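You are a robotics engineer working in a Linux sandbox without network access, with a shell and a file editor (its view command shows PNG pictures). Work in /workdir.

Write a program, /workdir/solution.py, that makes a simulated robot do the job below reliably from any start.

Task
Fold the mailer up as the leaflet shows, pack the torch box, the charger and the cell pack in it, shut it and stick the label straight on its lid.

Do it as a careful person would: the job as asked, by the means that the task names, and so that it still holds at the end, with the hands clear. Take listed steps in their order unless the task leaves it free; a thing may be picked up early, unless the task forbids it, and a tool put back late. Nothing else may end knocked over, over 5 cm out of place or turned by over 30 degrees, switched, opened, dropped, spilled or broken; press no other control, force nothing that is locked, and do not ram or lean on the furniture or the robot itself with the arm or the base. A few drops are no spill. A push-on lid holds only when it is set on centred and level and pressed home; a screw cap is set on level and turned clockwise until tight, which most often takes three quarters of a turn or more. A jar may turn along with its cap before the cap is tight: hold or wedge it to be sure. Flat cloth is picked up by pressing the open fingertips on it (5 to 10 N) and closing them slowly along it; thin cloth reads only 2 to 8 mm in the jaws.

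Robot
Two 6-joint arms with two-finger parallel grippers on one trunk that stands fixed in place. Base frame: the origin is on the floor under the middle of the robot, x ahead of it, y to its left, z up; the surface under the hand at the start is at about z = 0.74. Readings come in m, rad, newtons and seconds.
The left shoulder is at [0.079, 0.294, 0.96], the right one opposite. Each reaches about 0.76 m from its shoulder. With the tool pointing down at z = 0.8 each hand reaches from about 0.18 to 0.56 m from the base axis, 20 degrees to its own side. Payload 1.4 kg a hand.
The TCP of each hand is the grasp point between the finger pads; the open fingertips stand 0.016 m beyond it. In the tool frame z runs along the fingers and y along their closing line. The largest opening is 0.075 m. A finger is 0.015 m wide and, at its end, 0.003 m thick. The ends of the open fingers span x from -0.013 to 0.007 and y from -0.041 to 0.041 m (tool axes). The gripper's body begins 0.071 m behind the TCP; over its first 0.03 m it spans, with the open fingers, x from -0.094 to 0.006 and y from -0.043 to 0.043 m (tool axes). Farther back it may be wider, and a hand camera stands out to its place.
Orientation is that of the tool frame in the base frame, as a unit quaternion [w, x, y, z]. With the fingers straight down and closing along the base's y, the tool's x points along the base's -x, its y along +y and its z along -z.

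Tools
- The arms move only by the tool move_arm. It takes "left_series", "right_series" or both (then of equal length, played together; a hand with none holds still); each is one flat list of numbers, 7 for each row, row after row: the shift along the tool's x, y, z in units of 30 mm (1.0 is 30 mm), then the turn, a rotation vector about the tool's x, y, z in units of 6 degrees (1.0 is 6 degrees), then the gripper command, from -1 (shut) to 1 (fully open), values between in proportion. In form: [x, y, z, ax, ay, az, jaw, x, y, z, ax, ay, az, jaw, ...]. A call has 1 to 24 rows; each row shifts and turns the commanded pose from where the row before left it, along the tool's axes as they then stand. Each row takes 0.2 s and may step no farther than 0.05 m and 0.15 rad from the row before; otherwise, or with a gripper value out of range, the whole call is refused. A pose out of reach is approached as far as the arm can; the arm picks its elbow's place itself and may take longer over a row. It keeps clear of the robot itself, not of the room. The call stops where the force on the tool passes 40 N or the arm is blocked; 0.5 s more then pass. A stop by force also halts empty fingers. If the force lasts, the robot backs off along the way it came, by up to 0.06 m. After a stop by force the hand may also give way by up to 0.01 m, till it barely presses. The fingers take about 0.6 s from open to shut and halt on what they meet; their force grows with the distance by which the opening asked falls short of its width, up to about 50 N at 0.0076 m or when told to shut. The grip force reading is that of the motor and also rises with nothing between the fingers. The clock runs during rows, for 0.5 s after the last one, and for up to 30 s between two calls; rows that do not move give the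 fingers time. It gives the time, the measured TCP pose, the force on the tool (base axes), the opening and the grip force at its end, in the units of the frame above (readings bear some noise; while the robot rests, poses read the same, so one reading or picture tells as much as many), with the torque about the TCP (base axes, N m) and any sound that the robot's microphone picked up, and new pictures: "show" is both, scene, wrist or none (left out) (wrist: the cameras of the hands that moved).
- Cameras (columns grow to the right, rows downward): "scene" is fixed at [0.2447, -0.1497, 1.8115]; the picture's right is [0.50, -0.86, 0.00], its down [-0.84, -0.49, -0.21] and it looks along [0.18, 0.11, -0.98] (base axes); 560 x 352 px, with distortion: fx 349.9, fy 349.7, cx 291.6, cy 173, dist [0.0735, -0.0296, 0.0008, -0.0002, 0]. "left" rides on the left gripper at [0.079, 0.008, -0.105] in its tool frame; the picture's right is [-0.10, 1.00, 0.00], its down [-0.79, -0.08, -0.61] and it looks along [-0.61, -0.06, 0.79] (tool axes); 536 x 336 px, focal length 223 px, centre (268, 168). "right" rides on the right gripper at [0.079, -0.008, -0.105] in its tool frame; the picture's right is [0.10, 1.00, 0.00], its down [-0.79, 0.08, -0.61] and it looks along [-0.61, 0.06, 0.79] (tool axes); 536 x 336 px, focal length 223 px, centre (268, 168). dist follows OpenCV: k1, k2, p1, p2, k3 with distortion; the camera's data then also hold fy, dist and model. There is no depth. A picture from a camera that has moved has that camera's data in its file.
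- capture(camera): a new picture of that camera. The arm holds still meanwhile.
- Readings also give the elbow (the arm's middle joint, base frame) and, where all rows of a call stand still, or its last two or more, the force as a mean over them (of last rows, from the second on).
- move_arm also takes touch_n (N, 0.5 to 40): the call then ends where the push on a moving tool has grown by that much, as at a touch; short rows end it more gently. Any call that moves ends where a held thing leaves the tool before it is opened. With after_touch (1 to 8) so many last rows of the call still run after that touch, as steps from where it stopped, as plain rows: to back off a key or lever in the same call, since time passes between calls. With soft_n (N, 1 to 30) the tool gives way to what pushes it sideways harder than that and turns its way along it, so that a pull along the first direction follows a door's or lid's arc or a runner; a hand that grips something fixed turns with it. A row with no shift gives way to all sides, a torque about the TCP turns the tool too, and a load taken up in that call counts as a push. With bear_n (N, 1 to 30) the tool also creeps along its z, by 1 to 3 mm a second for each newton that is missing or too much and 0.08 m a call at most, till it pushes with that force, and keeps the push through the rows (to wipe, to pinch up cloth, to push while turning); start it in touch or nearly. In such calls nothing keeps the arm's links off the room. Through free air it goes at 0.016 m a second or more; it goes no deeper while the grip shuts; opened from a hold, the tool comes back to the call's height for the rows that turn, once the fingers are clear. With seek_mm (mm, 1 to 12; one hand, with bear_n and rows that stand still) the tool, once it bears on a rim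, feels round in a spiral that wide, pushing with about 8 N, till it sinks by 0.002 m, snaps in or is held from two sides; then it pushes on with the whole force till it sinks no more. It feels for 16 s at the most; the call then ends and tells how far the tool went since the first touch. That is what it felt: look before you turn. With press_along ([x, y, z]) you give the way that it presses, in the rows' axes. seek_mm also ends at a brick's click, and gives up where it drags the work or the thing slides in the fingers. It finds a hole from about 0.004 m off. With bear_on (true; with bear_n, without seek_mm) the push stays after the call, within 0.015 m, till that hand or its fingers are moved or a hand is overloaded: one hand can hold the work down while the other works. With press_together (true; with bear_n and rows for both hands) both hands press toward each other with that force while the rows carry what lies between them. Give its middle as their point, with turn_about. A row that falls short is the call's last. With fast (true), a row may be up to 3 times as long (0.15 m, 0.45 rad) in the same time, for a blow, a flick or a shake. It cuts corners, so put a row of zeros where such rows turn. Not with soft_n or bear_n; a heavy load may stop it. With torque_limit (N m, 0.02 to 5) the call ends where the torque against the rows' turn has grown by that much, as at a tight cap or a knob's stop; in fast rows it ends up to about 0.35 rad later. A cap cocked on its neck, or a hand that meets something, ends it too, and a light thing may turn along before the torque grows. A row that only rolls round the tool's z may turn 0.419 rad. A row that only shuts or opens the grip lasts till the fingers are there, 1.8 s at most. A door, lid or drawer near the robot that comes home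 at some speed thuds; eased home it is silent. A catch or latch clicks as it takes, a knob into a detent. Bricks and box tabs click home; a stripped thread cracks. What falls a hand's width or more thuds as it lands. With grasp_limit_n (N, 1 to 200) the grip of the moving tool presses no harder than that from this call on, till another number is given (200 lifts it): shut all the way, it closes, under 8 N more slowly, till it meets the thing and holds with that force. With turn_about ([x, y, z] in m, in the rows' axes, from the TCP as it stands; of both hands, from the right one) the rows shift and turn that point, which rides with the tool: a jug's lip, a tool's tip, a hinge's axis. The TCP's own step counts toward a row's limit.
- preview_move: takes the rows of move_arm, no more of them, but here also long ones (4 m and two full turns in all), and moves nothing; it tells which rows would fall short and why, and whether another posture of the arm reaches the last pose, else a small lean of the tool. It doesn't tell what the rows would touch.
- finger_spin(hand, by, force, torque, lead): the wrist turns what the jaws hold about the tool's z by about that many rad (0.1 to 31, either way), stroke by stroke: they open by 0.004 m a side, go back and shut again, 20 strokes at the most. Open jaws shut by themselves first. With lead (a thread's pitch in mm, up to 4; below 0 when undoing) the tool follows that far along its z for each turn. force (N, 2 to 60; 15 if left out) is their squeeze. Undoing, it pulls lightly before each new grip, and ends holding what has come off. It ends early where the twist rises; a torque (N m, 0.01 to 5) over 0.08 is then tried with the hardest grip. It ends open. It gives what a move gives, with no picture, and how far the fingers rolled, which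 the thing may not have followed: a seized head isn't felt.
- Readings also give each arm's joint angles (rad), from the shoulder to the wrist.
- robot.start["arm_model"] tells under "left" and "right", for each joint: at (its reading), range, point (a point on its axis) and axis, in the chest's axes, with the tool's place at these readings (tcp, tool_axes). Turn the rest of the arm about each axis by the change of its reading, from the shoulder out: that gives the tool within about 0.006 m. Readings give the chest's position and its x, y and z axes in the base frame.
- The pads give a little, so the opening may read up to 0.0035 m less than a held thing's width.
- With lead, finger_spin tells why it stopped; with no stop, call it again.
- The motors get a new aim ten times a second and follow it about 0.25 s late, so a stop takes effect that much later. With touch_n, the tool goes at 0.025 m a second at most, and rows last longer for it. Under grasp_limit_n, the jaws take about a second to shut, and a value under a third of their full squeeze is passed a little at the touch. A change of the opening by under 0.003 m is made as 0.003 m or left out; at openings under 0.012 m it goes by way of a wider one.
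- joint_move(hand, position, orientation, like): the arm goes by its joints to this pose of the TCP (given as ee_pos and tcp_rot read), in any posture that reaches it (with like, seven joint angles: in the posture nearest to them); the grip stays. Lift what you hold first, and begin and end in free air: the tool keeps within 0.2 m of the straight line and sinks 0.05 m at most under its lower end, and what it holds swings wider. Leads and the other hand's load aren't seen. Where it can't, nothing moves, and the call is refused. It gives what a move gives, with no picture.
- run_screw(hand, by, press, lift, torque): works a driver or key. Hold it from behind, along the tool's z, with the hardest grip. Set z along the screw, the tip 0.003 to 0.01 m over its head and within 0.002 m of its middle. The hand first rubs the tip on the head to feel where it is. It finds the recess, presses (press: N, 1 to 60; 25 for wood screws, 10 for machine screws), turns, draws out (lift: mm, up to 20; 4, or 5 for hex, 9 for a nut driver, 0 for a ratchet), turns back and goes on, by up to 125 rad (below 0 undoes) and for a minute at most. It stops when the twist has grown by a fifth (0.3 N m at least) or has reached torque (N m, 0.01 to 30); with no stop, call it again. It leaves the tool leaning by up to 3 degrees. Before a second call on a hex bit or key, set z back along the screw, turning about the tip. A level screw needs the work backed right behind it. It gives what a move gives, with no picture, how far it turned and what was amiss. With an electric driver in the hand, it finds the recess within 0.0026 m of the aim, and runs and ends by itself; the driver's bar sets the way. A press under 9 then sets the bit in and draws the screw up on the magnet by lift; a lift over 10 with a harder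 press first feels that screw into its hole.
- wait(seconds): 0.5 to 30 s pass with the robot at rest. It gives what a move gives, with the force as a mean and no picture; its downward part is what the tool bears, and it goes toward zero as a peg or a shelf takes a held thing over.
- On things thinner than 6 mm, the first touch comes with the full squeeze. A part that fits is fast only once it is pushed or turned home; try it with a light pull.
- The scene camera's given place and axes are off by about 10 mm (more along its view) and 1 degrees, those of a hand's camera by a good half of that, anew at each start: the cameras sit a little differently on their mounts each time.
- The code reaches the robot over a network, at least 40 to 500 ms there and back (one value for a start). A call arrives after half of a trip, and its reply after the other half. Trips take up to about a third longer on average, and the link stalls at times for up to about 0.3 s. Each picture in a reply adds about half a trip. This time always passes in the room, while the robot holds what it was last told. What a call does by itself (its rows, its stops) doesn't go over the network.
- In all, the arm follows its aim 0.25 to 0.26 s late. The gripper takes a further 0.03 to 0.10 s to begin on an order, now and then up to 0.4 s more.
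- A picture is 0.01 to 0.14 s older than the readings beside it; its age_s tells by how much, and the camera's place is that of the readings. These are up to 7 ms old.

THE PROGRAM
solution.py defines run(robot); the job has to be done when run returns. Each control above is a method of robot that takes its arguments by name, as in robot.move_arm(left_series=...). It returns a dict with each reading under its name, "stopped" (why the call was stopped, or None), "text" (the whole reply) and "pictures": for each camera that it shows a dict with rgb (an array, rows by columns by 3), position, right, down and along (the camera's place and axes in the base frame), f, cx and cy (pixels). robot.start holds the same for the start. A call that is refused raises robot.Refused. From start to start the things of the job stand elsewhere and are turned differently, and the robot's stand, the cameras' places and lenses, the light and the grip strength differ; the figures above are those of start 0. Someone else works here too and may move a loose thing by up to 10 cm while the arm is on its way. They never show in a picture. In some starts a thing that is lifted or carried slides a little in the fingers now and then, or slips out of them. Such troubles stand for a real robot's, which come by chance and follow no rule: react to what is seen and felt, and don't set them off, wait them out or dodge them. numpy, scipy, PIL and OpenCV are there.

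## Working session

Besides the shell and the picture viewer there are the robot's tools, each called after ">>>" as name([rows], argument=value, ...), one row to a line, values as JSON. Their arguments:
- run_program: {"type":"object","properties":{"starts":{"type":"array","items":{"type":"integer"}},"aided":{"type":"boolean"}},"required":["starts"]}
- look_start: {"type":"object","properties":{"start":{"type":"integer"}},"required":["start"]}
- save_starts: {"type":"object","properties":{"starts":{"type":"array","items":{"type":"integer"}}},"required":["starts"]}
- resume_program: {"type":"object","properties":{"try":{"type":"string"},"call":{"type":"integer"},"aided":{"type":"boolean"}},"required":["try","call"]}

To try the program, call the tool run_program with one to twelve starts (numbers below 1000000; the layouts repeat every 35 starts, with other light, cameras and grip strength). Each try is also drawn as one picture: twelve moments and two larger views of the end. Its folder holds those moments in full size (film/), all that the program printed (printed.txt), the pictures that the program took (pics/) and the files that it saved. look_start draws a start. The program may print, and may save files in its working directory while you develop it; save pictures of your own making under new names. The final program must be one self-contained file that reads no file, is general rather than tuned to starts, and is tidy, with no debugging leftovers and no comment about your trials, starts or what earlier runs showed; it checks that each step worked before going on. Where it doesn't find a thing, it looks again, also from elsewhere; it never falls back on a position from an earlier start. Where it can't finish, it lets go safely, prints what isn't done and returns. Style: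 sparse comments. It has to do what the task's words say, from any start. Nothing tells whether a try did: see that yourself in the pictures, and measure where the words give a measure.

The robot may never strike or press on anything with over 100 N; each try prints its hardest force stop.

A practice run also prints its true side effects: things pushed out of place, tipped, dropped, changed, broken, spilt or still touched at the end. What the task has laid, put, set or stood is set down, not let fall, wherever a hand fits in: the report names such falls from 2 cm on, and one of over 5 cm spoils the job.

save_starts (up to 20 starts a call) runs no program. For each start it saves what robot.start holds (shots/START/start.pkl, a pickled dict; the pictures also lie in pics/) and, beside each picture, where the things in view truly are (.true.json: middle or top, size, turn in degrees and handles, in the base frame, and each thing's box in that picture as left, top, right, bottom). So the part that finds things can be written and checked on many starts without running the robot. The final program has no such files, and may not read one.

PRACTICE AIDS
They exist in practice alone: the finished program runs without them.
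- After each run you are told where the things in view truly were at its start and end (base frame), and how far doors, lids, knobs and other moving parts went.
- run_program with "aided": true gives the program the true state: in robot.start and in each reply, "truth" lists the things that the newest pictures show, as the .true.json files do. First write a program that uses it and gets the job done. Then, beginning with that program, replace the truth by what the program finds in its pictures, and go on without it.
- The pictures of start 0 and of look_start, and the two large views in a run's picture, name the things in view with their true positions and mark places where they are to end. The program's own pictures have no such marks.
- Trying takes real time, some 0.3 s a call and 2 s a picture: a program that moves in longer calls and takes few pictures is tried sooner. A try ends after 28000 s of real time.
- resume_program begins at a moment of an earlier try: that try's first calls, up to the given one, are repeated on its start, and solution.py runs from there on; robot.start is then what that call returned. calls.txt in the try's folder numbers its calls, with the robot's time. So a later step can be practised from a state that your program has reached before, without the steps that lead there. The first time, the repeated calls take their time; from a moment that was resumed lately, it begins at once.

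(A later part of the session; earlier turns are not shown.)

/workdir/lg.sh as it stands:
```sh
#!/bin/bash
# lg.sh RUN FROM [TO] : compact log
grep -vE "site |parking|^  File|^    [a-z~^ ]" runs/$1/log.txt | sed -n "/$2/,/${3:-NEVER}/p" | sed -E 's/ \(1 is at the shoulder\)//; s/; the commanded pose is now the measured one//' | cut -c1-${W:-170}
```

```bash
cd /workdir && W=190 ./lg.sh 103_start7 '== ears'
```

```text
== ears #174 t=336 real=857 cpu=26
   look #180 q0.87/396 dM -2 1 0.1
#180 carried (450 50 -90) l tip -65 -62 36 F -0 -3 1 w2.6 | F=88 B=45 eLF=91 eRF=91 eLB=91 eRB=92 (446 65 -87)
#184 ear held r tip 95 46 29 F -1 1 1 w2.4 | F=88 B=45 eLF=91 eRF=91 eRB=89 (447 65 -87)
#185 swung r tip 92 26 11 F 1 0 16 w2.4 | F=91 B=83 eLF=91 eRF=89 eLB=91 eRB=89 floor=4 (447 66 -88)
   look #189 q0.62/135 dM -1 1 -0.2 B+4
#189 palm r tip 94 21 7 F 1 2 22 w2.2 | F=92 B=83 eLF=91 eRF=89 eLB=91 eRB=89 floor=4 (447 66 -87)
#190 upright | = (446 66 -87)
== upright #190 t=369 real=943 cpu=28
#194 tilted l tip -261 14 11 F 0 -0 0 w0.0 | Ro=5 F=92 B=83 eRF=89 eRB=89 floor=6 (441 68 -85)
#195 in l tip -206 14 9 F -3 2 -3 w0.0 | Ro=5 B=83 eRF=89 eRB=89 floor=7 (441 68 -85)
   look #199 q0.67/160 dM 1 -2 0.9 Lt+5 Lo-4 floor-4
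#199 up l tip -161 22 63 F 0 -1 1 w69.6 | Li=4 Lt=5 Lo=61 Ro=2 eLF=91 eRF=89 eLB=91 eRB=89 wL=13 floor=4 (444 67 -86)
#200 62 70 0 l tip -122 18 68 F -1 1 2 w69.6 | Li=4 Lt=5 Lo=84 Ro=2 eLF=91 eRF=89 eLB=91 eRB=89 wL=13 floor=4 (444 67 -87)
#201 62 70 0 l tip -82 14 73 F -4 0 2 w69.6 | Li=13 Lt=32 Lo=90 eLF=92 eRF=89 eLB=91 eRB=89 wL=13 floor=4 (444 67 -87)
#202 45 62 0 l tip -76 15 61 F -2 -0 0 w62.4 | Li=13 Lt=62 Lo=90 eLF=93 eRF=88 eLB=91 eRB=89 wL=13 floor=4 (444 67 -87)
#203 25 55 0.05481 l tip -71 15 48 F -4 -1 4 w54.7 | Li=45 Lt=63 Lo=91 eLF=99 eRF=89 eLB=92 eRB=89 wL=13 floor=4 (444 66 -87)
#204 10 48 0.1212 l tip -72 14 26 F -3 0 6 w47.5 | Li=75 Lt=62 Lo=91 B=83 eLF=101 eRF=89 eLB=93 eRB=89 floor=4 (444 66 -87)
#205 0 38 -1.217 l tip -78 12 15 F -5 -0 8 w38.4 | Li=90 Lt=63 Lo=91 B=83 eLF=97 eRF=89 eLB=92 eRB=89 floor=3 (444 67 -87)
#206 0 27 -2.659 l tip -83 14 16 F -4 -3 7 w26.9 | Li=98 Lt=64 Lo=90 B=82 eLF=93 eRF=89 eLB=92 eRB=89 floor=4 (444 67 -87)
#208 pinch 20 l tip -94 16 16 F 1 -2 2 w8.9 | Li=114 Lt=66 Lo=90 eLF=90 eRF=89 eLB=90 eRB=89 floor=4 (445 66 -87)
#209 palm 8 l tip -94 15 16 F -0 -5 15 w8.9 | Li=114 Lt=66 Lo=90 eLF=90 eRF=88 eLB=90 eRB=89 floor=4 (445 66 -87)
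#210 palm 18 l tip -95 14 14 F -0 -4 27 w8.9 | = (445 66 -87)
#211 palm 26 l tip -98 8 8 F -1 -3 30 w8.9 | = (445 66 -87)
#212 palm 30 l tip -98 8 8 F -0 -4 34 w8.9 | Li=113 Lt=67 Lo=90 eLF=90 eRF=88 eLB=90 eRB=89 floor=4 (445 66 -87)
#213 palm 33 l tip -99 8 8 F -1 -4 36 w9.1 | Li=112 Lt=68 Lo=90 eLF=90 eRF=88 eLB=90 eRB=89 floor=4 (445 66 -87)
#215 again l tip -92 15 15 F 2 0 14 w31.9 | Li=98 Lt=68 Lo=89 eLF=90 eRF=88 eLB=89 eRB=89 floor=4 (445 66 -87)
#216 pinch 20 l tip -93 16 16 F -0 -2 2 w9.1 | Li=111 Lt=69 Lo=90 eLF=90 eRF=88 eLB=90 eRB=89 floor=4 (444 66 -87)
#217 palm 8 l tip -93 16 16 F -0 -3 16 w9.1 | = (444 66 -87)
#218 palm 18 l tip -93 14 15 F -3 -4 25 w9.1 | = (444 66 -87)
#219 palm 26 l tip -97 8 8 F -2 -3 32 w9.1 | = (444 66 -87)
#220 palm 30 l tip -97 8 7 F -2 -3 36 w9.1 | Li=110 Lt=70 Lo=90 eLF=90 eRF=88 eLB=90 eRB=89 floor=4 (444 66 -87)
   ! #221 stopped in row 2 (left hand): the force on the tool passed its limit at 40 N (the readings are from after the stop)
#222 palm 33 l tip -93 18 17 F -0 1 1 w9.1 | Li=111 Lt=69 Lo=90 eLF=90 eRF=88 eLB=90 eRB=88 floor=4 (446 67 -87)
#223 again l tip -93 13 13 F 1 2 14 w31.9 | Li=90 Lt=75 Lo=89 eLF=90 eRF=88 eLB=89 eRB=88 floor=4 (446 67 -87)
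#224 pinch 20 l tip -95 17 16 F -0 -0 3 w9.1 | Li=111 Lt=69 Lo=90 eLF=90 eRF=88 eLB=90 eRB=88 floor=4 (446 67 -87)
#225 palm 8 l tip -94 16 16 F -1 -2 17 w9.1 | Li=110 Lt=70 Lo=90 eLF=90 eRF=88 eLB=90 eRB=88 floor=4 (446 67 -87)
#226 palm 18 l tip -96 13 12 F -1 -0 25 w9.1 | Li=109 Lt=71 Lo=90 eLF=90 eRF=88 eLB=90 eRB=88 floor=4 (446 67 -87)
#227 palm 26 l tip -98 9 8 F -0 -0 31 w9.1 | Li=107 Lt=73 Lo=90 eLF=90 eRF=88 eLB=90 eRB=88 floor=4 (446 67 -87)
#228 palm 30 l tip -99 9 8 F -1 -1 33 w9.1 | Li=105 Lt=75 Lo=90 eLF=90 eRF=88 eLB=90 eRB=89 floor=4 (446 67 -87)
   ! #229 stopped in row 3 (left hand): the force on the tool passed its limit at 40 N (the readings are from after the stop)
#230 palm 33 l tip -94 18 17 F 0 0 0 w9.1 | Li=105 Lt=75 Lo=90 eLF=90 eRF=88 eLB=90 eRB=88 floor=5 (448 68 -87)
#231 again l tip -95 15 13 F 1 2 15 w31.9 | Li=101 Lt=78 Lo=90 eLF=90 eRF=88 eLB=90 eRB=88 floor=5 (447 68 -87)
   look #235 q0.62/119 dM -1 1 0.1 Li-5 Lt+6 floor-4
#235 locked 0 | Li=103 Lt=76 Lo=90 eLF=90 eRF=88 eRB=88 wL=13 floor=5 (447 68 -87)
#235 l tip -96 11 74 F 1 1 -2 w35.0 | = (447 68 -87)
== left #235 t=473 real=1336 cpu=30
#239 hold l tip -94 -6 25 F 1 0 1 w8.6 | Li=105 Lt=76 Lo=90 F=91 eLF=90 eRF=88 eRB=88 floor=5 (447 68 -87)
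   look #245 q0.43/96 dM -2 -7 1.3 eRF+10
#245 carried (450 80 -90) l tip -95 -7 25 F 0 -1 0 w8.6 | Li=105 Lt=75 Lo=90 eLF=90 eRF=78 eLB=90 eRB=89 floor=5 (446 96 -88)
#248 tilted r tip 261 16 12 F 1 -1 1 w0.0 | Li=105 Lt=75 Lo=90 F=90 B=84 eLF=90 eLB=90 wL=13 floor=9 (445 99 -88)
#249 in r tip 206 17 14 F 1 1 1 w0.0 | Li=105 Lt=75 Lo=90 F=89 eLF=90 eLB=90 wL=13 floor=9 (445 99 -88)
   look #253 q0.34/61 dM 1 -3 -0.4 F+4 eRF-6
#253 up r tip 173 12 62 F 1 -2 1 w69.6 | Li=105 Lt=75 Lo=90 Ri=5 Rt=6 Ro=56 F=84 eLF=90 eRF=85 eRB=89 floor=5 (448 106 -87)
#254 62 70 0 r tip 123 18 68 F 1 -1 1 w69.6 | Li=105 Lt=75 Lo=90 Ri=5 Rt=6 Ro=84 eLF=90 eRF=88 eRB=89 floor=5 (448 106 -87)
#255 62 70 0 r tip 85 19 76 F 5 -0 1 w69.6 | Li=105 Lt=75 Lo=90 Ri=13 Rt=30 Ro=92 eLF=90 eRF=106 eRB=106 floor=4 (445 101 -87)
#256 45 62 0 r tip 78 19 62 F 3 1 3 w62.6 | Li=105 Lt=75 Lo=90 Ri=12 Rt=62 Ro=92 eLF=90 eRF=106 eRB=106 floor=4 (445 103 -87)
#257 25 55 0.311 r tip 74 17 46 F 8 -2 7 w53.8 | Li=106 Lt=75 Lo=90 Ri=35 Rt=72 Ro=92 eLF=90 eRF=104 eRB=104 floor=3 (443 103 -86)
#258 10 48 0.1425 r tip 78 10 18 F 6 -1 5 w47.0 | Li=106 Lt=75 Lo=90 Ri=59 Rt=82 Ro=91 B=84 eLF=90 eRF=94 eRB=94 (440 101 -86)
#259 0 38 -2.833 r tip 82 10 12 F 4 -5 7 w37.7 | Li=106 Lt=75 Lo=90 Ri=70 Rt=83 Ro=91 B=84 eLF=90 eRF=93 eRB=93 (439 102 -87)
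   ! #260 stopped in row 2 (right hand): the held thing left the tool
#261 0 27 -4 r tip 87 13 14 F 2 -2 5 w26.4 | Li=105 Lt=75 Lo=90 Ri=80 Rt=83 Ro=90 B=84 eLF=90 eRF=92 eRB=92 (440 104 -87)
#263 pinch 20 r tip 90 21 18 F 1 1 3 w19.2 | Li=106 Lt=74 Lo=90 Ri=90 Rt=79 Ro=89 B=84 eLF=90 eRF=89 eRB=89 floor=3 (443 100 -88)
#264 pinch 25 r tip 94 22 19 F 2 -2 1 w8.9 | Li=106 Lt=74 Lo=90 Ri=110 Rt=70 Ro=90 F=84 eLF=90 eRF=90 eRB=90 floor=4 (444 101 -88)
#265 palm 8 r tip 94 20 16 F 2 -2 10 w9.1 | Li=106 Lt=74 Lo=90 Ri=109 Rt=71 Ro=90 F=84 eLF=90 eRF=90 eRB=90 floor=4 (444 101 -88)
#266 palm 18 r tip 93 19 13 F 1 -1 18 w9.1 | Li=106 Lt=74 Lo=90 Ri=105 Rt=75 Ro=90 F=84 eLF=90 eRF=90 eRB=90 floor=4 (443 101 -88)
   ! #267 heard: click, click
#267 palm 26 r tip 96 15 6 F 1 -2 26 w9.1 | Li=106 Lt=74 Lo=90 Ri=99 Rt=81 Ro=90 F=85 eLF=90 eRF=90 eRB=90 floor=3 (443 102 -88)
   look #271 q0.54/83 dM -0 -2 0.9
#271 locked 2 | Li=106 Lt=74 Lo=90 Ri=98 Rt=81 Ro=90 eLF=90 eLB=90 eRB=90 floor=4 (443 101 -88)
#271 r tip 96 21 85 F 1 1 -1 w34.1 | = (443 101 -88)
== right #271 t=544 real=1622 cpu=34
   look #277 q0.44/88 dM -0 -0 0.5 B+6
#277 carried (416 19 -90) l tip -93 -6 27 F -1 -2 -0 w8.6 | Li=107 Lt=74 Lo=90 Ri=98 F=86 B=86 eLF=90 eLB=90 wL=13 floor=4 (413 36 -88)
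   look #282 q0.16/52 dM 64 0 2.2 Li+39 Lt+29 Lo+38
   look #287 q0.72/185 dM 1 -2 0.0
#289 hold l tip -80 28 67 F 1 -0 8 w0.0 | Li=78 Lt=42 Lo=51 Rt=81 F=87 B=87 eLF=91 wL=13 (437 98 -94)
   look #293 q0.59/171 dM -2 -9 0.9
   look #298 q0.68/180 dM -1 -0 0.0
#300 hold l tip -103 11 54 F -3 -2 5 w1.9 | Li=69 Lt=24 F=88 B=88 eLF=79 eLB=90 wL=13 (451 38 -94)
   look #304 q0.20/58 dM -59 -3 0.6 Li+9 Lo+32 eLF+13
   look #309 q0.69/228 dM -1 0 0.1 Lt+8
#311 hold l tip -95 -8 36 F -1 -1 1 w2.4 | Li=58 Lt=35 Lo=14 Ri=98 F=89 B=88 eLF=90 eLB=90 wL=13 (449 41 -95)
   look #315 q0.73/242 dM -1 1 0.1 eLF-11
Traceback (most recent call last):
<run_path>.Stuck: could not take hold of the left wall
```

```bash
cd /workdir && W=170 ./lg.sh 103_start9 '== ears' '== packed' | grep -v "^   look.*q0.[789]" | head -120
```

```text
== ears #319 t=422 real=997 cpu=44
#325 carried (406 88 -105) l tip -62 -61 36 F -0 -1 1 w2.6 | F=89 B=46 eLF=89 eRF=90 eLB=90 eRB=90 wL=14 (410 94 -104)
#330 ear held r tip 95 46 28 F -2 0 1 w2.0 | F=89 B=46 eLF=89 eRF=90 eLB=90 eRB=89 (410 94 -104)
#331 swung r tip 93 27 11 F 1 3 16 w2.0 | F=91 B=85 eLF=89 eRF=90 eLB=90 eRB=89 floor=2 (409 95 -104)
   look #335 q0.68/110 dM 2 1 -0.7
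#335 palm r tip 94 26 9 F 1 4 21 w2.0 | F=91 B=85 eLF=89 eRF=89 eLB=90 eRB=89 floor=2 (409 95 -104)
#336 upright | F=91 B=85 eLF=89 eRF=89 eLB=90 eRB=89 wL=14 floor=2 (409 95 -104)
== upright #336 t=450 real=1107 cpu=46
#340 tilted l tip -262 15 12 F 0 -1 0 w0.0 | Ro=6 F=91 B=85 eRF=89 eLB=90 eRB=89 floor=6 (406 96 -103)
#341 in l tip -205 16 9 F -4 2 -2 w0.0 | Ro=6 F=91 B=85 eLF=89 eRF=89 eLB=90 eRB=89 floor=6 (406 96 -103)
   look #345 q0.64/141 dM 2 -0 -0.7
#345 up l tip -161 23 63 F 0 0 -0 w70.0 | Li=4 Lt=5 Lo=62 B=85 eLF=89 eRF=89 eLB=90 eRB=89 wL=14 floor=2 (407 96 -103)
#346 62 70 0 l tip -122 19 65 F -2 0 0 w70.0 | Li=4 Lt=5 Lo=84 B=85 eLF=89 eRF=89 eLB=90 eRB=89 wL=14 floor=2 (407 96 -103)
#347 62 70 0 l tip -83 17 72 F -5 1 -2 w70.3 | Li=12 Lt=34 Lo=90 B=85 eLF=90 eRF=89 eLB=90 eRB=89 wL=14 floor=2 (407 96 -104)
#348 45 62 0 l tip -77 18 58 F -4 1 2 w61.7 | Li=12 Lt=68 Lo=90 B=85 eLF=90 eRF=89 eLB=90 eRB=89 wL=14 floor=2 (407 96 -103)
#349 25 55 -0.3889 l tip -74 18 43 F -4 -2 5 w53.1 | Li=19 Lt=93 Lo=90 B=85 eLF=90 eRF=88 eLB=90 eRB=89 wL=14 floor=2 (407 96 -103)
#350 10 48 -1.266 l tip -74 15 24 F -4 -0 3 w47.5 | Li=45 Lt=93 Lo=90 F=91 B=85 eLF=90 eRF=89 eLB=90 eRB=89 (406 96 -103)
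#351 0 38 -2.895 l tip -81 16 16 F -4 -2 8 w36.0 | Li=63 Lt=92 Lo=90 F=91 B=85 eLF=90 eRF=89 eLB=90 eRB=89 (406 97 -103)
#352 0 27 -4 l tip -86 16 16 F -1 -4 7 w26.7 | Li=71 Lt=91 Lo=90 B=85 eLF=90 eRF=89 eLB=90 eRB=89 (406 96 -103)
#354 pinch 20 l tip -90 18 17 F 0 -4 8 w23.8 | Li=75 Lt=89 Lo=89 B=85 eLF=90 eRF=89 eLB=90 eRB=89 (406 96 -104)
#355 pinch 25 l tip -90 18 17 F 1 -2 8 w23.4 | Li=76 Lt=89 Lo=89 B=85 eLF=90 eRF=89 eLB=90 eRB=89 (406 96 -104)
#356 pinch 25 l tip -90 18 18 F 0 -3 9 w23.1 | Li=77 Lt=88 Lo=89 B=85 eLF=90 eRF=88 eLB=90 eRB=89 floor=2 (406 96 -104)
#357 pinch 35 l tip -90 19 18 F -0 -3 10 w22.8 | Li=78 Lt=87 Lo=89 B=85 eLF=90 eRF=88 eLB=90 eRB=89 floor=2 (406 96 -104)
#358 pinch 35 l tip -90 18 18 F -1 -3 12 w22.4 | Li=79 Lt=86 Lo=89 B=85 eLF=90 eRF=88 eLB=90 eRB=89 floor=2 (406 96 -104)
#359 pinch 48 l tip -91 19 18 F -1 -4 11 w20.8 | Li=83 Lt=84 Lo=89 B=85 eLF=90 eRF=88 eLB=90 eRB=89 floor=2 (407 96 -104)
#360 pinch 48 l tip -91 19 18 F -1 -4 12 w20.1 | Li=86 Lt=82 Lo=89 B=85 eLF=90 eRF=88 eLB=90 eRB=89 floor=2 (407 95 -104)
#361 again l tip -89 19 16 F 0 -0 15 w32.0 | Li=72 Lt=90 Lo=89 B=85 eLF=90 eRF=88 eLB=90 eRB=89 floor=2 (406 96 -104)
#362 pinch 20 l tip -88 22 19 F -2 -3 6 w22.8 | Li=78 Lt=87 Lo=89 B=85 eLF=90 eRF=89 eLB=90 eRB=89 floor=2 (406 96 -104)
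#363 pinch 25 l tip -89 22 19 F -3 -2 8 w21.5 | Li=82 Lt=84 Lo=89 B=85 eLF=90 eRF=89 eLB=90 eRB=89 floor=2 (406 96 -104)
#364 pinch 25 l tip -89 22 19 F -2 -3 8 w21.5 | Li=83 Lt=84 Lo=89 B=85 eLF=90 eRF=89 eLB=90 eRB=89 floor=2 (406 96 -104)
#365 pinch 35 l tip -89 22 20 F -3 -3 8 w19.8 | Li=88 Lt=80 Lo=90 B=85 eLF=90 eRF=89 eLB=90 eRB=89 floor=2 (406 96 -104)
#366 pinch 35 l tip -89 22 20 F -2 -2 8 w19.5 | Li=89 Lt=79 Lo=90 B=85 eLF=90 eRF=89 eLB=90 eRB=89 floor=2 (406 96 -104)
#367 pinch 48 l tip -94 22 21 F 0 -1 5 w8.6 | Li=110 Lt=70 Lo=90 B=85 eLF=90 eRF=89 eLB=90 eRB=89 floor=2 (406 95 -104)
   ! #368 heard: click, click
#368 palm 8 l tip -94 22 18 F -1 -5 18 w9.2 | Li=100 Lt=80 Lo=90 B=85 eLF=90 eRF=89 eLB=90 eRB=89 floor=2 (406 95 -104)
   look #372 q0.59/101 dM 2 1 -0.4 Lo+5
#372 locked 2 | Li=99 Lt=81 Lo=90 B=85 eLF=90 eRF=89 eRB=89 wL=14 floor=2 (406 96 -104)
#372 l tip -95 22 85 F 1 -1 -4 w34.3 | = (406 96 -104)
== left #372 t=515 real=1373 cpu=48
#376 hold l tip -96 -6 27 F 0 -0 1 w8.9 | Li=100 Lt=81 Lo=90 F=91 B=85 eLF=90 eRF=89 eRB=89 floor=2 (405 96 -104)
#383 carried (388 287 -64) l tip -96 -3 27 F 2 1 2 w8.9 | Li=100 Lt=81 Lo=90 F=91 B=87 eLF=90 eRF=85 eRB=89 wL=14 (388 288 -64)
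#386 tilted r tip 261 16 12 F -1 -2 1 w0.0 | Li=100 Lt=81 Lo=90 F=91 B=87 eLF=90 wL=14 floor=8 (389 296 -63)
#387 in r tip 206 14 10 F 1 7 -3 w0.0 | = (389 296 -63)
#391 up r tip 170 8 64 F 1 -2 1 w69.6 | Li=100 Lt=81 Lo=90 Ri=5 Rt=6 Ro=58 F=90 eLF=90 eRF=88 eRB=89 wL=14 (391 297 -63)
#392 62 70 0 r tip 125 19 70 F 1 2 -0 w69.6 | Li=100 Lt=81 Lo=90 Ri=5 Rt=6 Ro=80 F=90 eLF=90 eRF=89 eRB=89 (391 299 -62)
#393 62 70 0 r tip 83 17 81 F 5 1 0 w69.6 | Li=100 Lt=81 Lo=90 Ri=13 Rt=24 Ro=90 F=90 eLF=90 eRF=90 eRB=90 floor=2 (391 294 -63)
#394 45 62 0 r tip 76 16 60 F 4 -4 4 w61.7 | Li=100 Lt=80 Lo=90 Ri=13 Rt=56 Ro=90 F=90 eLF=90 eRF=90 eRB=90 (389 296 -62)
#395 25 55 -0.05235 r tip 72 11 38 F 4 -1 2 w55.1 | Li=100 Lt=80 Lo=90 Ri=11 Rt=98 Ro=90 B=87 eLF=90 eRF=90 eRB=90 (389 295 -62)
#396 10 48 -1.765 r tip 74 11 19 F 4 -4 4 w47.2 | Li=100 Lt=80 Lo=90 Ri=37 Rt=99 Ro=90 F=90 B=87 eLF=90 eRF=90 eRB=90 (388 295 -62)
#397 0 38 -4 r tip 78 12 11 F 5 -8 6 w39.3 | Li=100 Lt=80 Lo=90 Ri=52 Rt=99 Ro=90 F=90 B=87 eLF=90 eRF=90 eRB=90 (388 295 -62)
   ! #398 stopped in row 2 (right hand): the held thing left the tool
#399 0 27 -4 r tip 83 15 13 F 2 -1 4 w26.1 | Li=100 Lt=80 Lo=90 Ri=69 Rt=93 Ro=89 F=90 B=87 eLF=90 eRF=90 eRB=90 (388 298 -62)
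#401 pinch 20 r tip 88 20 16 F -2 3 1 w22.8 | Li=100 Lt=80 Lo=90 Ri=76 Rt=88 Ro=89 F=90 B=87 eLF=90 eRF=90 eRB=90 (389 297 -63)
#402 pinch 25 r tip 89 20 16 F -1 1 1 w22.1 | Li=100 Lt=80 Lo=90 Ri=79 Rt=87 Ro=89 F=90 B=87 eLF=90 eRF=90 eRB=90 (389 297 -63)
#403 pinch 25 r tip 95 21 17 F 3 -6 1 w8.9 | Li=100 Lt=80 Lo=90 Ri=109 Rt=71 Ro=90 F=90 B=87 eLF=90 eRF=90 eRB=90 (390 298 -63)
#404 palm 8 r tip 94 20 14 F -2 -0 8 w9.2 | Li=100 Lt=80 Lo=90 Ri=107 Rt=73 Ro=90 F=90 B=87 eLF=90 eRF=90 eRB=90 (390 298 -63)
   ! #405 heard: click, click / stopped in row 14 (right hand): the arm was blocked
#405 palm 18 r tip 92 22 18 F -0 -1 -0 w9.2 | Li=100 Lt=80 Lo=90 Ri=100 Rt=80 Ro=90 F=90 B=89 eLF=90 eRF=90 eRB=90 floor=2 (391 299 -62)
   look #409 q0.65/99 dM 1 2 -1.3
#409 locked 2 | Li=100 Lt=80 Lo=90 Ri=99 Rt=80 Ro=90 eLF=90 eRF=90 eLB=90 floor=2 (391 299 -62)
#409 r tip 99 14 76 F -3 4 -2 w34.3 | = (391 299 -62)
== right #409 t=578 real=1626 cpu=51
#416 carried (404 73 -85) l tip -95 -5 26 F -0 0 1 w8.9 | Li=100 Lt=80 Lo=90 Ri=99 Rt=80 F=90 B=89 eLF=90 wL=14 (407 78 -85)
#421 found torch box (402 515 121) off 1 6 -1 | Li=99 Lt=80 Lo=90 F=90 wL=14 (407 78 -85)
#424 hover torch box (407 518 122) off 1 12 -0 | Li=99 Lt=80 Rt=80 wL=14 (407 78 -85)
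#429 pick torch box [1.71 0.406 6.88] 0.0389 | = (407 78 -85)
#438 put l tip -37 5 7 F 1 -1 -0 w38.9 | Li=99 Lt=80 Lo=90 Ri=99 Rt=80 Ro=90 F=90 B=89 wL=14 (407 78 -85)
#443 at (-36 -4 -0) z16 | = (407 78 -85)
#447 found charger (277 518 -12) off 3 3 -3 | Li=99 Lt=80 Lo=90 F=90 wL=14 (407 78 -85)
#450 hover charger (278 525 -14) off 4 10 -4 | Li=99 Lt=80 Rt=80 Ro=90 wL=14 (407 78 -85)
#454 found charger (272 534 -3) off -4 18 6 | Li=99 Lt=80 Rt=80 wL=14 (407 78 -85)
#457 hover charger (278 525 168) off 3 10 -3 | = (407 78 -85)
#461 found charger (274 533 -8) off -1 17 2 | = (407 78 -85)
#464 hover charger (278 526 -12) off 3 11 -2 | = (407 78 -85)
#468 pick charger [0.26 -2.5 6.96] 0.0314 | = (407 78 -85)
#478 put l tip -4 6 11 F 1 -0 1 w31.4 | Li=99 Lt=80 Lo=90 Ri=99 Rt=80 Ro=90 F=90 B=89 wL=14 (407 79 -85)
#483 at (-2 -1 -0) z14 | = (407 79 -85)
#487 found cell pack (322 -254 4) off 2 -1 -1 | Li=99 Lt=80 Lo=90 F=90 wL=14 (407 79 -85)
#490 hover cell pack (322 -253 0) off 2 -2 -5 | Li=99 Lt=80 Lo=90 Ri=99 Rt=80 Ro=90 wL=14 (407 79 -85)
#495 pick cell pack [0.0954 -2.76 5.05] 0.0356 | = (407 79 -85)
#504 put r tip 35 4 8 F 1 -0 0 w35.6 | Li=99 Lt=80 Lo=90 Ri=99 Rt=80 Ro=90 F=90 B=89 (407 79 -85)
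#509 at (37 5 -180) z15 | Li=99 Lt=80 Ri=99 Rt=80 Ro=90 F=90 B=89 (407 79 -85)
#510 packed | Li=99 Lt=80 Lo=90 F=90 wL=14 (407 79 -85)
== packed #510 t=720 real=1877 cpu=63
```

```bash
cd /workdir && W=170 ./lg.sh 103_start9 '== packed' | head -40; echo; W=170 ./lg.sh 103_start1 '== packed' | head -32; for s in 8 11 12 21; do W=200 ./lg.sh 103_start$s '== survey'; done
```

```text
== packed #510 t=720 real=1877 cpu=63
   look #517 q0.80/266 dM 1 1 -0.9
#519 grip l r tip -121 62 146 F -0 -1 1 w2.3 tip 122 68 143 F -0 1 1 w2.3 | Li=99 Lt=80 Lo=90 Rt=80 Ro=90 lid=-3 eRB=90 wL=15 (408 79 -85)
#520 in l r tip -82 23 143 F -2 -3 -1 w2.3 tip 83 18 141 F 2 -2 0 w2.6 | Li=99 Lt=80 Lo=90 Ri=99 Rt=80 Ro=90 lid=2 wL=94 wR=91 (406 79 -86)
#521 down l r tip -82 -18 96 F 1 0 2 w2.3 tip 86 -22 91 F -1 1 -0 w2.3 | Li=99 Lt=80 Lo=90 Ri=99 Rt=80 Ro=90 lid=45 eRB=90 wL=94 wR=90 (411 76 -86)
#522 eased l tip -84 0 124 F 0 -2 1 w2.3 | Li=99 Lt=80 Lo=90 Ri=99 Rt=80 Ro=90 lid=23 wL=92 wR=87 (410 77 -86)
   look #526 q0.76/223 dM 0 2 -1.0
#526 wings | Li=99 Lt=80 Lo=90 Ri=99 Rt=80 Ro=90 lid=20 wL=78 wR=78 (401 76 -86)
   look #532 q0.80/160 dM 2 2 -1.1
#537 grip l tip 35 20 206 F -0 -0 1 w2.3 | Li=99 Ri=99 Rt=80 Ro=90 F=90 B=91 lid=15 wL=67 wR=66 (400 75 -86)
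#538 turned l tip 34 1 198 F -1 -0 0 w2.3 | Li=99 Ri=98 Rt=81 Ro=90 F=90 B=91 lid=15 tuck=34 wL=67 wR=66 (396 73 -86)
   look #542 q0.66/99 dM -0 2 -0.3 wR+12
#542 tuck | Li=99 Ri=98 Rt=81 Ro=90 F=90 B=91 lid=15 tuck=28 eLB=90 wR=66 (396 73 -86)
#546 60 l tip 6 12 185 F -1 0 4 w53.1 | Ri=93 Rt=86 Ro=90 F=90 B=91 lid=19 tuck=64 eLB=90 wL=67 wR=65 (396 73 -86)
#547 90 l tip 3 6 158 F 0 -0 4 w56.4 | Lt=91 Ri=88 Rt=91 Ro=90 F=90 B=91 lid=22 tuck=94 wL=66 wR=64 (396 73 -86)
#548 118 l tip 4 11 140 F -0 -2 4 w49.5 | Lt=91 Ri=88 Rt=92 Ro=90 F=90 B=91 lid=22 tuck=117 wL=63 wR=62 (398 73 -85)
   look #552 q0.64/70 dM 1 1 -0.8 Lt-12 Ri+10 Rt-10 wL+18 wR+6
#552 vee l tip 6 13 138 F -0 -1 2 w40.6 | Lt=91 Ri=88 Rt=92 Ro=90 F=90 B=91 lid=22 tuck=129 wL=61 wR=60 (397 72 -85)
   look #559 q0.75/58 dM -1 1 -0.5 lid+15 tuck-8 wL+31 wR+31
#559 through l tip 7 11 129 F -1 -0 17 w41.3 | Lt=95 Ri=85 Rt=95 Ro=90 F=90 B=91 lid=24 tuck=143 wL=57 wR=57 (397 73 -85)
   look #566 q0.68/61 dM -0 2 0.3 lid+13 tuck-12 wL+40 wR+36
#566 through l tip 4 12 124 F -2 1 20 w41.3 | Lt=95 Ri=85 Rt=96 Ro=90 F=90 B=91 lid=25 tuck=147 wL=48 wR=52 (395 75 -87)
   look #570 q0.76/80 dM -0 1 -0.0 Li+13 wR+32
   look #578 q0.75/165 dM -1 1 -0.8 wL+35
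#580 grip l r tip -115 18 135 F 1 0 1 w2.3 tip 111 17 136 F -1 -1 1 w2.6 | Li=85 Lt=94 Lo=90 Ri=86 Rt=94 Ro=90 lid=17 tuck=86 wL=50 wR=45 (408 77 -89)
#581 in l r tip -92 28 147 F -5 0 1 w6.3 tip 91 19 145 F 6 -1 2 w3.6 | Li=85 Lt=94 Lo=90 Ri=86 Rt=94 Ro=90 lid=5 tuck=87 wL=81 wR=76 floor=3 (401 82 -93)
#582 down l r tip -88 -7 116 F -2 1 11 w4.0 tip 83 -8 122 F 3 0 8 w4.0 | Li=85 Lt=94 Lo=90 Ri=85 Rt=94 Ro=90 lid=28 tuck=93 wL=91 wR=84 (403 80 -92)
#583 eased l tip -85 12 140 F -2 0 2 w2.6 | Li=85 Lt=94 Lo=90 Ri=85 Rt=94 Ro=90 lid=7 tuck=93 wL=92 wR=84 (401 80 -92)
   look #587 q0.72/161 dM -1 2 -0.9 wL+32 wR+33
#587 wings | Li=86 Lt=94 Lo=90 Ri=85 Rt=94 Ro=90 tuck=86 eLF=90 wL=52 wR=50 (396 84 -98)
   look #594 q0.77/228 dM -0 3 -0.8
#596 grip l r tip -109 15 136 F 1 -2 1 w2.3 tip 109 13 136 F -1 1 -0 w2.6 | Li=86 Lt=94 Lo=90 Ri=85 Rt=94 Ro=90 lid=18 tuck=86 wL=54 wR=46 (400 84 -99)
#597 in l r tip -92 26 147 F -9 0 2 w6.6 tip 95 23 148 F 9 -1 2 w5.9 | Li=86 Lt=94 Lo=90 Ri=85 Rt=94 Ro=90 lid=2 tuck=88 wL=76 wR=74 (396 81 -99)
   ! #598 left hand : row 10 (row 10: joint 4 at its end; short by 0.006 m and 0.035 rad)
   ! #599 left hand : row 1 (row 1: joint 4 at its end; short by 0.008 m and 0.052 rad)
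   ! #600 left hand : row 1 (row 1: joint 4 at its end; short by 0.007 m and 0.052 rad)
#600 down l r tip -86 -6 122 F -6 -5 11 w5.6 tip 88 -14 116 F 7 2 16 w5.3 | Li=86 Lt=94 Lo=89 Ri=85 Rt=95 Ro=90 lid=32 tuck=92 wL=84 wR=86 (400 78 -103)
#601 eased l tip -84 16 144 F -3 -2 3 w4.3 | Li=86 Lt=94 Lo=90 Ri=85 Rt=94 Ro=90 lid=11 tuck=92 wL=85 wR=86 (399 78 -103)
   look #605 q0.67/155 dM -0 3 -1.0 wL+26 wR+33
#605 wings | Li=86 Lt=94 Lo=90 Ri=85 Rt=94 Ro=90 lid=18 tuck=85 wL=52 wR=50 (389 85 -105)

== packed #345 t=640 real=1695 cpu=42
   look #351 q0.72/203 dM -1 1 0.1
#353 grip l r tip -122 64 146 F -0 -2 -1 w2.4 tip 123 72 146 F 0 1 0 w2.2 | Li=98 Lt=81 Lo=90 Rt=81 Ro=90 lid=-2 eRB=90 wL=14 (420 30 -90)
#354 in l r tip -82 25 143 F -0 1 1 w2.4 tip 83 23 143 F 2 -2 -1 w2.4 | Li=98 Lt=81 Lo=90 Ri=98 Rt=81 Ro=90 lid=3 wL=92 wR=93 (421 28 -89)
#355 down l r tip -84 -15 94 F 0 2 1 w2.4 tip 85 -18 91 F 1 -0 1 w2.2 | Li=98 Lt=81 Lo=90 Ri=98 Rt=81 Ro=90 eRF=90 eRB=90 wL=92 wR=91 (427 28 -90)
#356 eased l tip -85 3 124 F 0 1 0 w2.2 | Li=98 Lt=81 Lo=90 Ri=98 Rt=81 Ro=90 lid=24 eRF=90 wL=90 wR=89 (426 28 -90)
   look #360 q0.76/217 dM -0 2 1.0
#360 wings | Li=98 Lt=81 Lo=90 Ri=98 Rt=81 Ro=90 lid=24 wL=82 wR=82 (425 28 -90)
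   look #365 q0.69/151 dM 1 2 1.4
#370 grip l tip 33 11 204 F 0 2 0 w2.4 | Li=98 Ri=98 Rt=81 Ro=90 F=89 B=91 lid=18 wL=75 wR=75 (423 28 -91)
#371 turned l tip 33 1 197 F 0 -0 -1 w2.4 | Li=98 Ri=98 Rt=81 Ro=90 F=89 B=90 lid=16 tuck=34 wL=69 wR=69 (421 26 -90)
   look #375 q0.40/44 dM -1 1 0.1 wR+13
#375 tuck | Li=98 Ri=98 Rt=81 Ro=90 F=89 B=90 lid=16 tuck=28 eLB=90 wR=69 (421 26 -90)
#379 60 l tip 6 10 185 F -0 -0 4 w53.2 | Ri=95 Rt=84 Ro=90 F=89 B=90 lid=18 tuck=63 eLB=90 wL=68 wR=68 (421 26 -90)
#380 90 l tip 3 4 155 F -1 -0 4 w56.1 | Lt=86 Ri=93 Rt=86 Ro=90 F=89 B=90 lid=19 tuck=97 wL=67 wR=68 (421 26 -90)
#381 118 l tip 4 12 139 F -2 -3 4 w49.7 | Lt=86 Ri=93 Rt=86 Ro=90 F=90 B=90 lid=19 tuck=119 wL=67 wR=68 (421 26 -90)
   look #385 q0.59/40 dM -0 2 0.4 Lt-5 Ri+5 Rt-5 wL+17
#385 vee l tip 6 17 138 F -1 -0 4 w40.7 | Lt=86 Ri=93 Rt=86 Ro=90 F=90 B=90 lid=19 tuck=130 wL=65 wR=66 (419 26 -90)
   look #392 q0.56/49 dM -1 1 0.7 Lt-9 Ri+8 Rt-9 tuck-5 wL+29 wR+28
#392 through l tip 6 9 126 F -1 1 16 w41.1 | Lt=95 Ri=85 Rt=95 Ro=90 F=90 B=91 lid=24 tuck=140 wL=59 wR=60 (419 26 -90)
   look #399 q0.60/54 dM -0 1 1.8 tuck-6 wL+46 wR+42
#399 through l tip 5 6 121 F -2 1 20 w41.6 | Lt=95 Ri=84 Rt=96 Ro=90 F=90 B=90 lid=27 tuck=142 wL=42 wR=45 (420 28 -91)
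   look #403 q0.81/70 dM -0 1 -0.0 Li+13 wR+37
   look #411 q0.69/151 dM -0 1 -0.1 wL+42
#413 grip l r tip -113 20 138 F -1 -0 -0 w2.2 tip 113 16 135 F 0 -1 -0 w2.4 | Li=85 Lt=95 Lo=90 Ri=85 Rt=95 Ro=90 lid=17 tuck=84 wL=42 wR=45 (433 29 -92)
#414 in l r tip -93 25 147 F -9 -0 1 w6.6 tip 93 21 145 F 9 -1 1 w6.2 | Li=85 Lt=94 Lo=90 Ri=85 Rt=95 Ro=90 tuck=85 wL=77 wR=74 (426 30 -93)
#415 down l r tip -84 -7 127 F -5 -1 7 w5.1 tip 87 -7 122 F 5 1 7 w5.3 | Li=86 Lt=94 Lo=90 Ri=85 Rt=94 Ro=90 lid=25 tuck=92 wL=88 wR=85 (430 29 -93)
#416 eased l tip -82 17 149 F -4 1 3 w3.5 | Li=86 Lt=94 Lo=90 Ri=85 Rt=94 Ro=90 lid=4 tuck=92 wL=89 wR=85 (426 29 -94)
   look #420 q0.58/89 dM -1 1 0.2 wL+27 wR+32
#420 wings | Li=86 Lt=94 Lo=90 Ri=85 Rt=94 Ro=90 lid=15 tuck=84 wL=52 wR=49 (413 35 -99)
   look #427 q0.69/173 dM -1 1 -0.0
#429 grip l r tip -108 21 139 F 0 -0 1 w2.4 tip 110 20 139 F -1 -0 -0 w2.4 | Li=86 Lt=94 Lo=90 Ri=85 Rt=94 Ro=90 lid=12 tuck=84 wL=51 wR=47 (416 34 -100)
== survey #63 t=145 real=233 cpu=15
#63 found feeder (340 -383 -86) off -1 2 -1 | = (306 85 -89)
#63 label (-1, -10) 45 88 -0.06675 | = (306 85 -89)
   ! #64 right hand : row 21 (row 21: the arm would meet the robot's body; short by 0.014 m and 0.07 rad)
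   ! #65 right hand : row 1 (row 1: the arm would meet the robot's body; short by 0.015 m and 0.07 rad)
   ! #66 right hand : row 1 (row 1: the arm would meet the robot's body; short by 0.007 m and 0.035 rad)
   ! #67 right hand : row 1 (row 1: the arm would meet the robot's body; short by 0.007 m and 0.035 rad)
#69 hover feeder (337 -385 -84) off 1 -1 1 | = (306 85 -89)
   ! #70 right hand : row 1 (row 1: the arm would meet the robot's body; short by 0.011 m and 0.017 rad)
   ! #71 right hand : row 1 (row 1: the arm would meet the robot's body; short by 0.013 m and 0.017 rad)
   ! #72 right hand : row 1 (row 1: the arm would meet the robot's body; short by 0.013 m and 0.017 rad)
   ! #73 right hand : row 1 (row 1: the arm would meet the robot's body; short by 0.009 m and 0.017 rad)
   ! #74 right hand : row 1 (row 1: the arm would meet the robot's body; short by 0.009 m and 0.017 rad)
   ! #75 right hand : row 1 (row 1: the arm would meet the robot's body; short by 0.009 m and 0.017 rad)
   ! #76 right hand : row 1 (row 1: the arm would meet the robot's body; short by 0.009 m and 0.017 rad)
   ! #77 right hand : row 1 (row 1: the arm would meet the robot's body; short by 0.009 m and 0.017 rad)
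   ! #78 right hand : row 1 (row 1: the arm would meet the robot's body; short by 0.009 m and 0.017 rad)
#79 under [-47.7 -29.7 46.5] [-30 -20.6 0.0988] label in tool [39.8 5.67 78.7] on box (471 4 5) tilt 0 z [0.814, 0.816] feeder [0.353, -0.382, 0.777] | = (306 85 -89)
#84 gripped 0 label in tool [37.2 8.37 93] on box (471 4 5) tilt 0 z [0.814, 0.816] feeder [0.353, -0.382, 0.777] | = (306 85 -89)
#85 peel 60 3 0.04719 0 | = (306 85 -89)
#89 label in tool [44.2 42.5 253] on box (471 4 5) tilt 0 z [0.814, 0.816] feeder [0.353, -0.382, 0.777] | = (306 85 -89)
== survey #68 t=140 real=225 cpu=15
#69 found feeder (386 -278 -54) off 3 3 0 | = (429 41 -9)
#69 label (1, 10) 35 88 0.029 | = (429 41 -9)
#72 hover feeder (384 -276 -54) off 1 2 1 | = (429 41 -9)
#75 under [29.4 -24.8 1.4] [30 -24.1 1.98] label in tool [36.6 11.6 29.5] on box (-3 -327 -44) tilt 0 z [0.814, 0.816] feeder [0.403, -0.261, 0.777] | = (429 41 -9)
#80 gripped 0.0003 label in tool [39.1 14.3 34.8] on box (-3 -325 -44) tilt 0 z [0.814, 0.834] feeder [0.403, -0.261, 0.777] | = (429 41 -9)
#81 peel 60 3 -0.001343 0 | = (429 41 -9)
#82 peel 60 6 -0.0005621 0 | = (429 41 -9)
#83 peel 72 3 0.002053 4 | = (429 41 -9)
#84 peel 72 6 0.003496 6 | = (429 41 -9)
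#85 peel 80 3 0.002379 4 | = (429 41 -9)
#86 peel 80 6 0.004023 7 | = (429 41 -9)
#87 peel 88 3 0.002628 5 | = (429 41 -9)
#88 peel 88 6 0.004931 9 | = (429 41 -9)
#92 label in tool [44.1 -4.83 40.7] on box (-17 -336 -43) tilt 88 z [0.826, 0.926] feeder [0.403, -0.261, 0.777] | = (429 41 -9)
== survey #61 t=126 real=209 cpu=16
#61 found feeder (604 -402 -68) off 1 -3 -2 | = (386 -15 -125)
#61 label (-1, 10) 25 88 -0.03152 | = (386 -15 -125)
   ! #63 right hand : row 13 (row 13: joint 6 at its end; short by 0.017 m and 0.105 rad)
   ! #64 right hand : row 1 (row 1: joint 6 at its end; short by 0.014 m and 0.087 rad)
   ! #65 right hand : row 1 (row 1: joint 6 at its end; short by 0.007 m and 0.035 rad)
   ! #66 right hand : row 1 (row 1: joint 6 at its end; short by 0.008 m and 0.035 rad)
#68 hover feeder (607 -399 -66) off -1 0 0 | = (386 -15 -125)
   ! #70 right hand : row 1 (row 1: joint 6 at its end; short by 0.004 m and 0.017 rad)
   ! #71 right hand : row 1 (row 1: joint 6 at its end; short by 0.006 m and 0.035 rad)
   ! #72 right hand : row 1 (row 1: joint 6 at its end; short by 0.006 m and 0.035 rad)
   ! #73 right hand : row 1 (row 1: joint 6 at its end; short by 0.005 m and 0.035 rad)
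#74 under [-36.2 -20.7 4.08] [-30 -27.1 3.74] label in tool [42.8 -6.83 30.1] on box (239 389 56) tilt 0 z [0.814, 0.816] feeder [0.6, -0.421, 0.777] | = (386 -15 -125)
#79 gripped 0.0002 label in tool [41 -14.1 36.8] on box (238 389 56) tilt 0 z [0.815, 0.831] feeder [0.6, -0.421, 0.777] | = (386 -15 -125)
   ! #80 right hand : row 2 (row 2: joint 6 at its end; short by 0.006 m and 0.122 rad)
   ! #81 right hand : row 1 (row 1: joint 6 at its end; short by 0.004 m and 0.07 rad)
   ! #82 right hand : row 1 (row 1: joint 6 at its end; short by 0.004 m and 0.07 rad)
#82 peel 60 3 -0.004232 0 | = (386 -15 -125)
   ! #83 right hand : row 2 (row 2: joint 6 at its end; short by 0.009 m and 0.087 rad)
   ! #84 right hand : row 2 (row 2: joint 6 at its end; short by 0.008 m and 0.07 rad)
#85 peel 60 6 0.00408 17 | = (386 -15 -125)
   ! #86 right hand : row 2 (row 2: joint 6 at its end; short by 0.002 m and 0.105 rad)
#87 peel 72 3 0.003179 14 | = (386 -15 -125)
#88 peel 72 6 0.005967 17 | = (386 -15 -125)
#89 peel 80 3 0.006686 16 | = (386 -15 -125)
#90 peel 80 6 0.01065 20 | = (386 -15 -125)
#94 label in tool [38.1 1.9 44.2] on box (207 391 40) tilt 73 z [0.815, 0.929] feeder [0.6, -0.421, 0.777] | = (386 -15 -125)
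== survey #62 t=129 real=200 cpu=16
#62 found feeder (578 -368 -64) off -1 -1 -2 | = (473 -128 -32)
#62 label (1, 20) 35 88 0.028 | = (473 -128 -32)
#66 hover feeder (578 -367 -64) off -1 -0 -1 | = (473 -128 -32)
#69 under [29.5 -23.3 3.22] [30 -24.1 1.98] label in tool [36.3 10.7 26.3] on box (207 -173 -31) tilt 0 z [0.814, 0.816] feeder [0.589, -0.369, 0.777] | = (473 -128 -32)
#74 gripped 0.0003 label in tool [42.1 14 31] on box (207 -173 -31) tilt 0 z [0.814, 0.834] feeder [0.589, -0.369, 0.777] | = (473 -128 -32)
#75 peel 60 3 0.001979 0 | = (473 -128 -32)
#76 peel 60 6 0.003213 0 | = (473 -128 -32)
#77 peel 72 3 0.004488 0 | = (473 -128 -32)
#78 peel 72 6 0.005936 0 | = (473 -128 -32)
#79 peel 80 3 0.006134 0 | = (473 -128 -32)
#80 peel 80 6 0.006624 0 | = (473 -128 -32)
#81 peel 88 3 0.01268 11 | = (473 -128 -32)
#85 label in tool [47 -3.9 42.8] on box (199 -185 -31) tilt 88 z [0.834, 0.929] feeder [0.589, -0.369, 0.777] | = (473 -128 -32)
```

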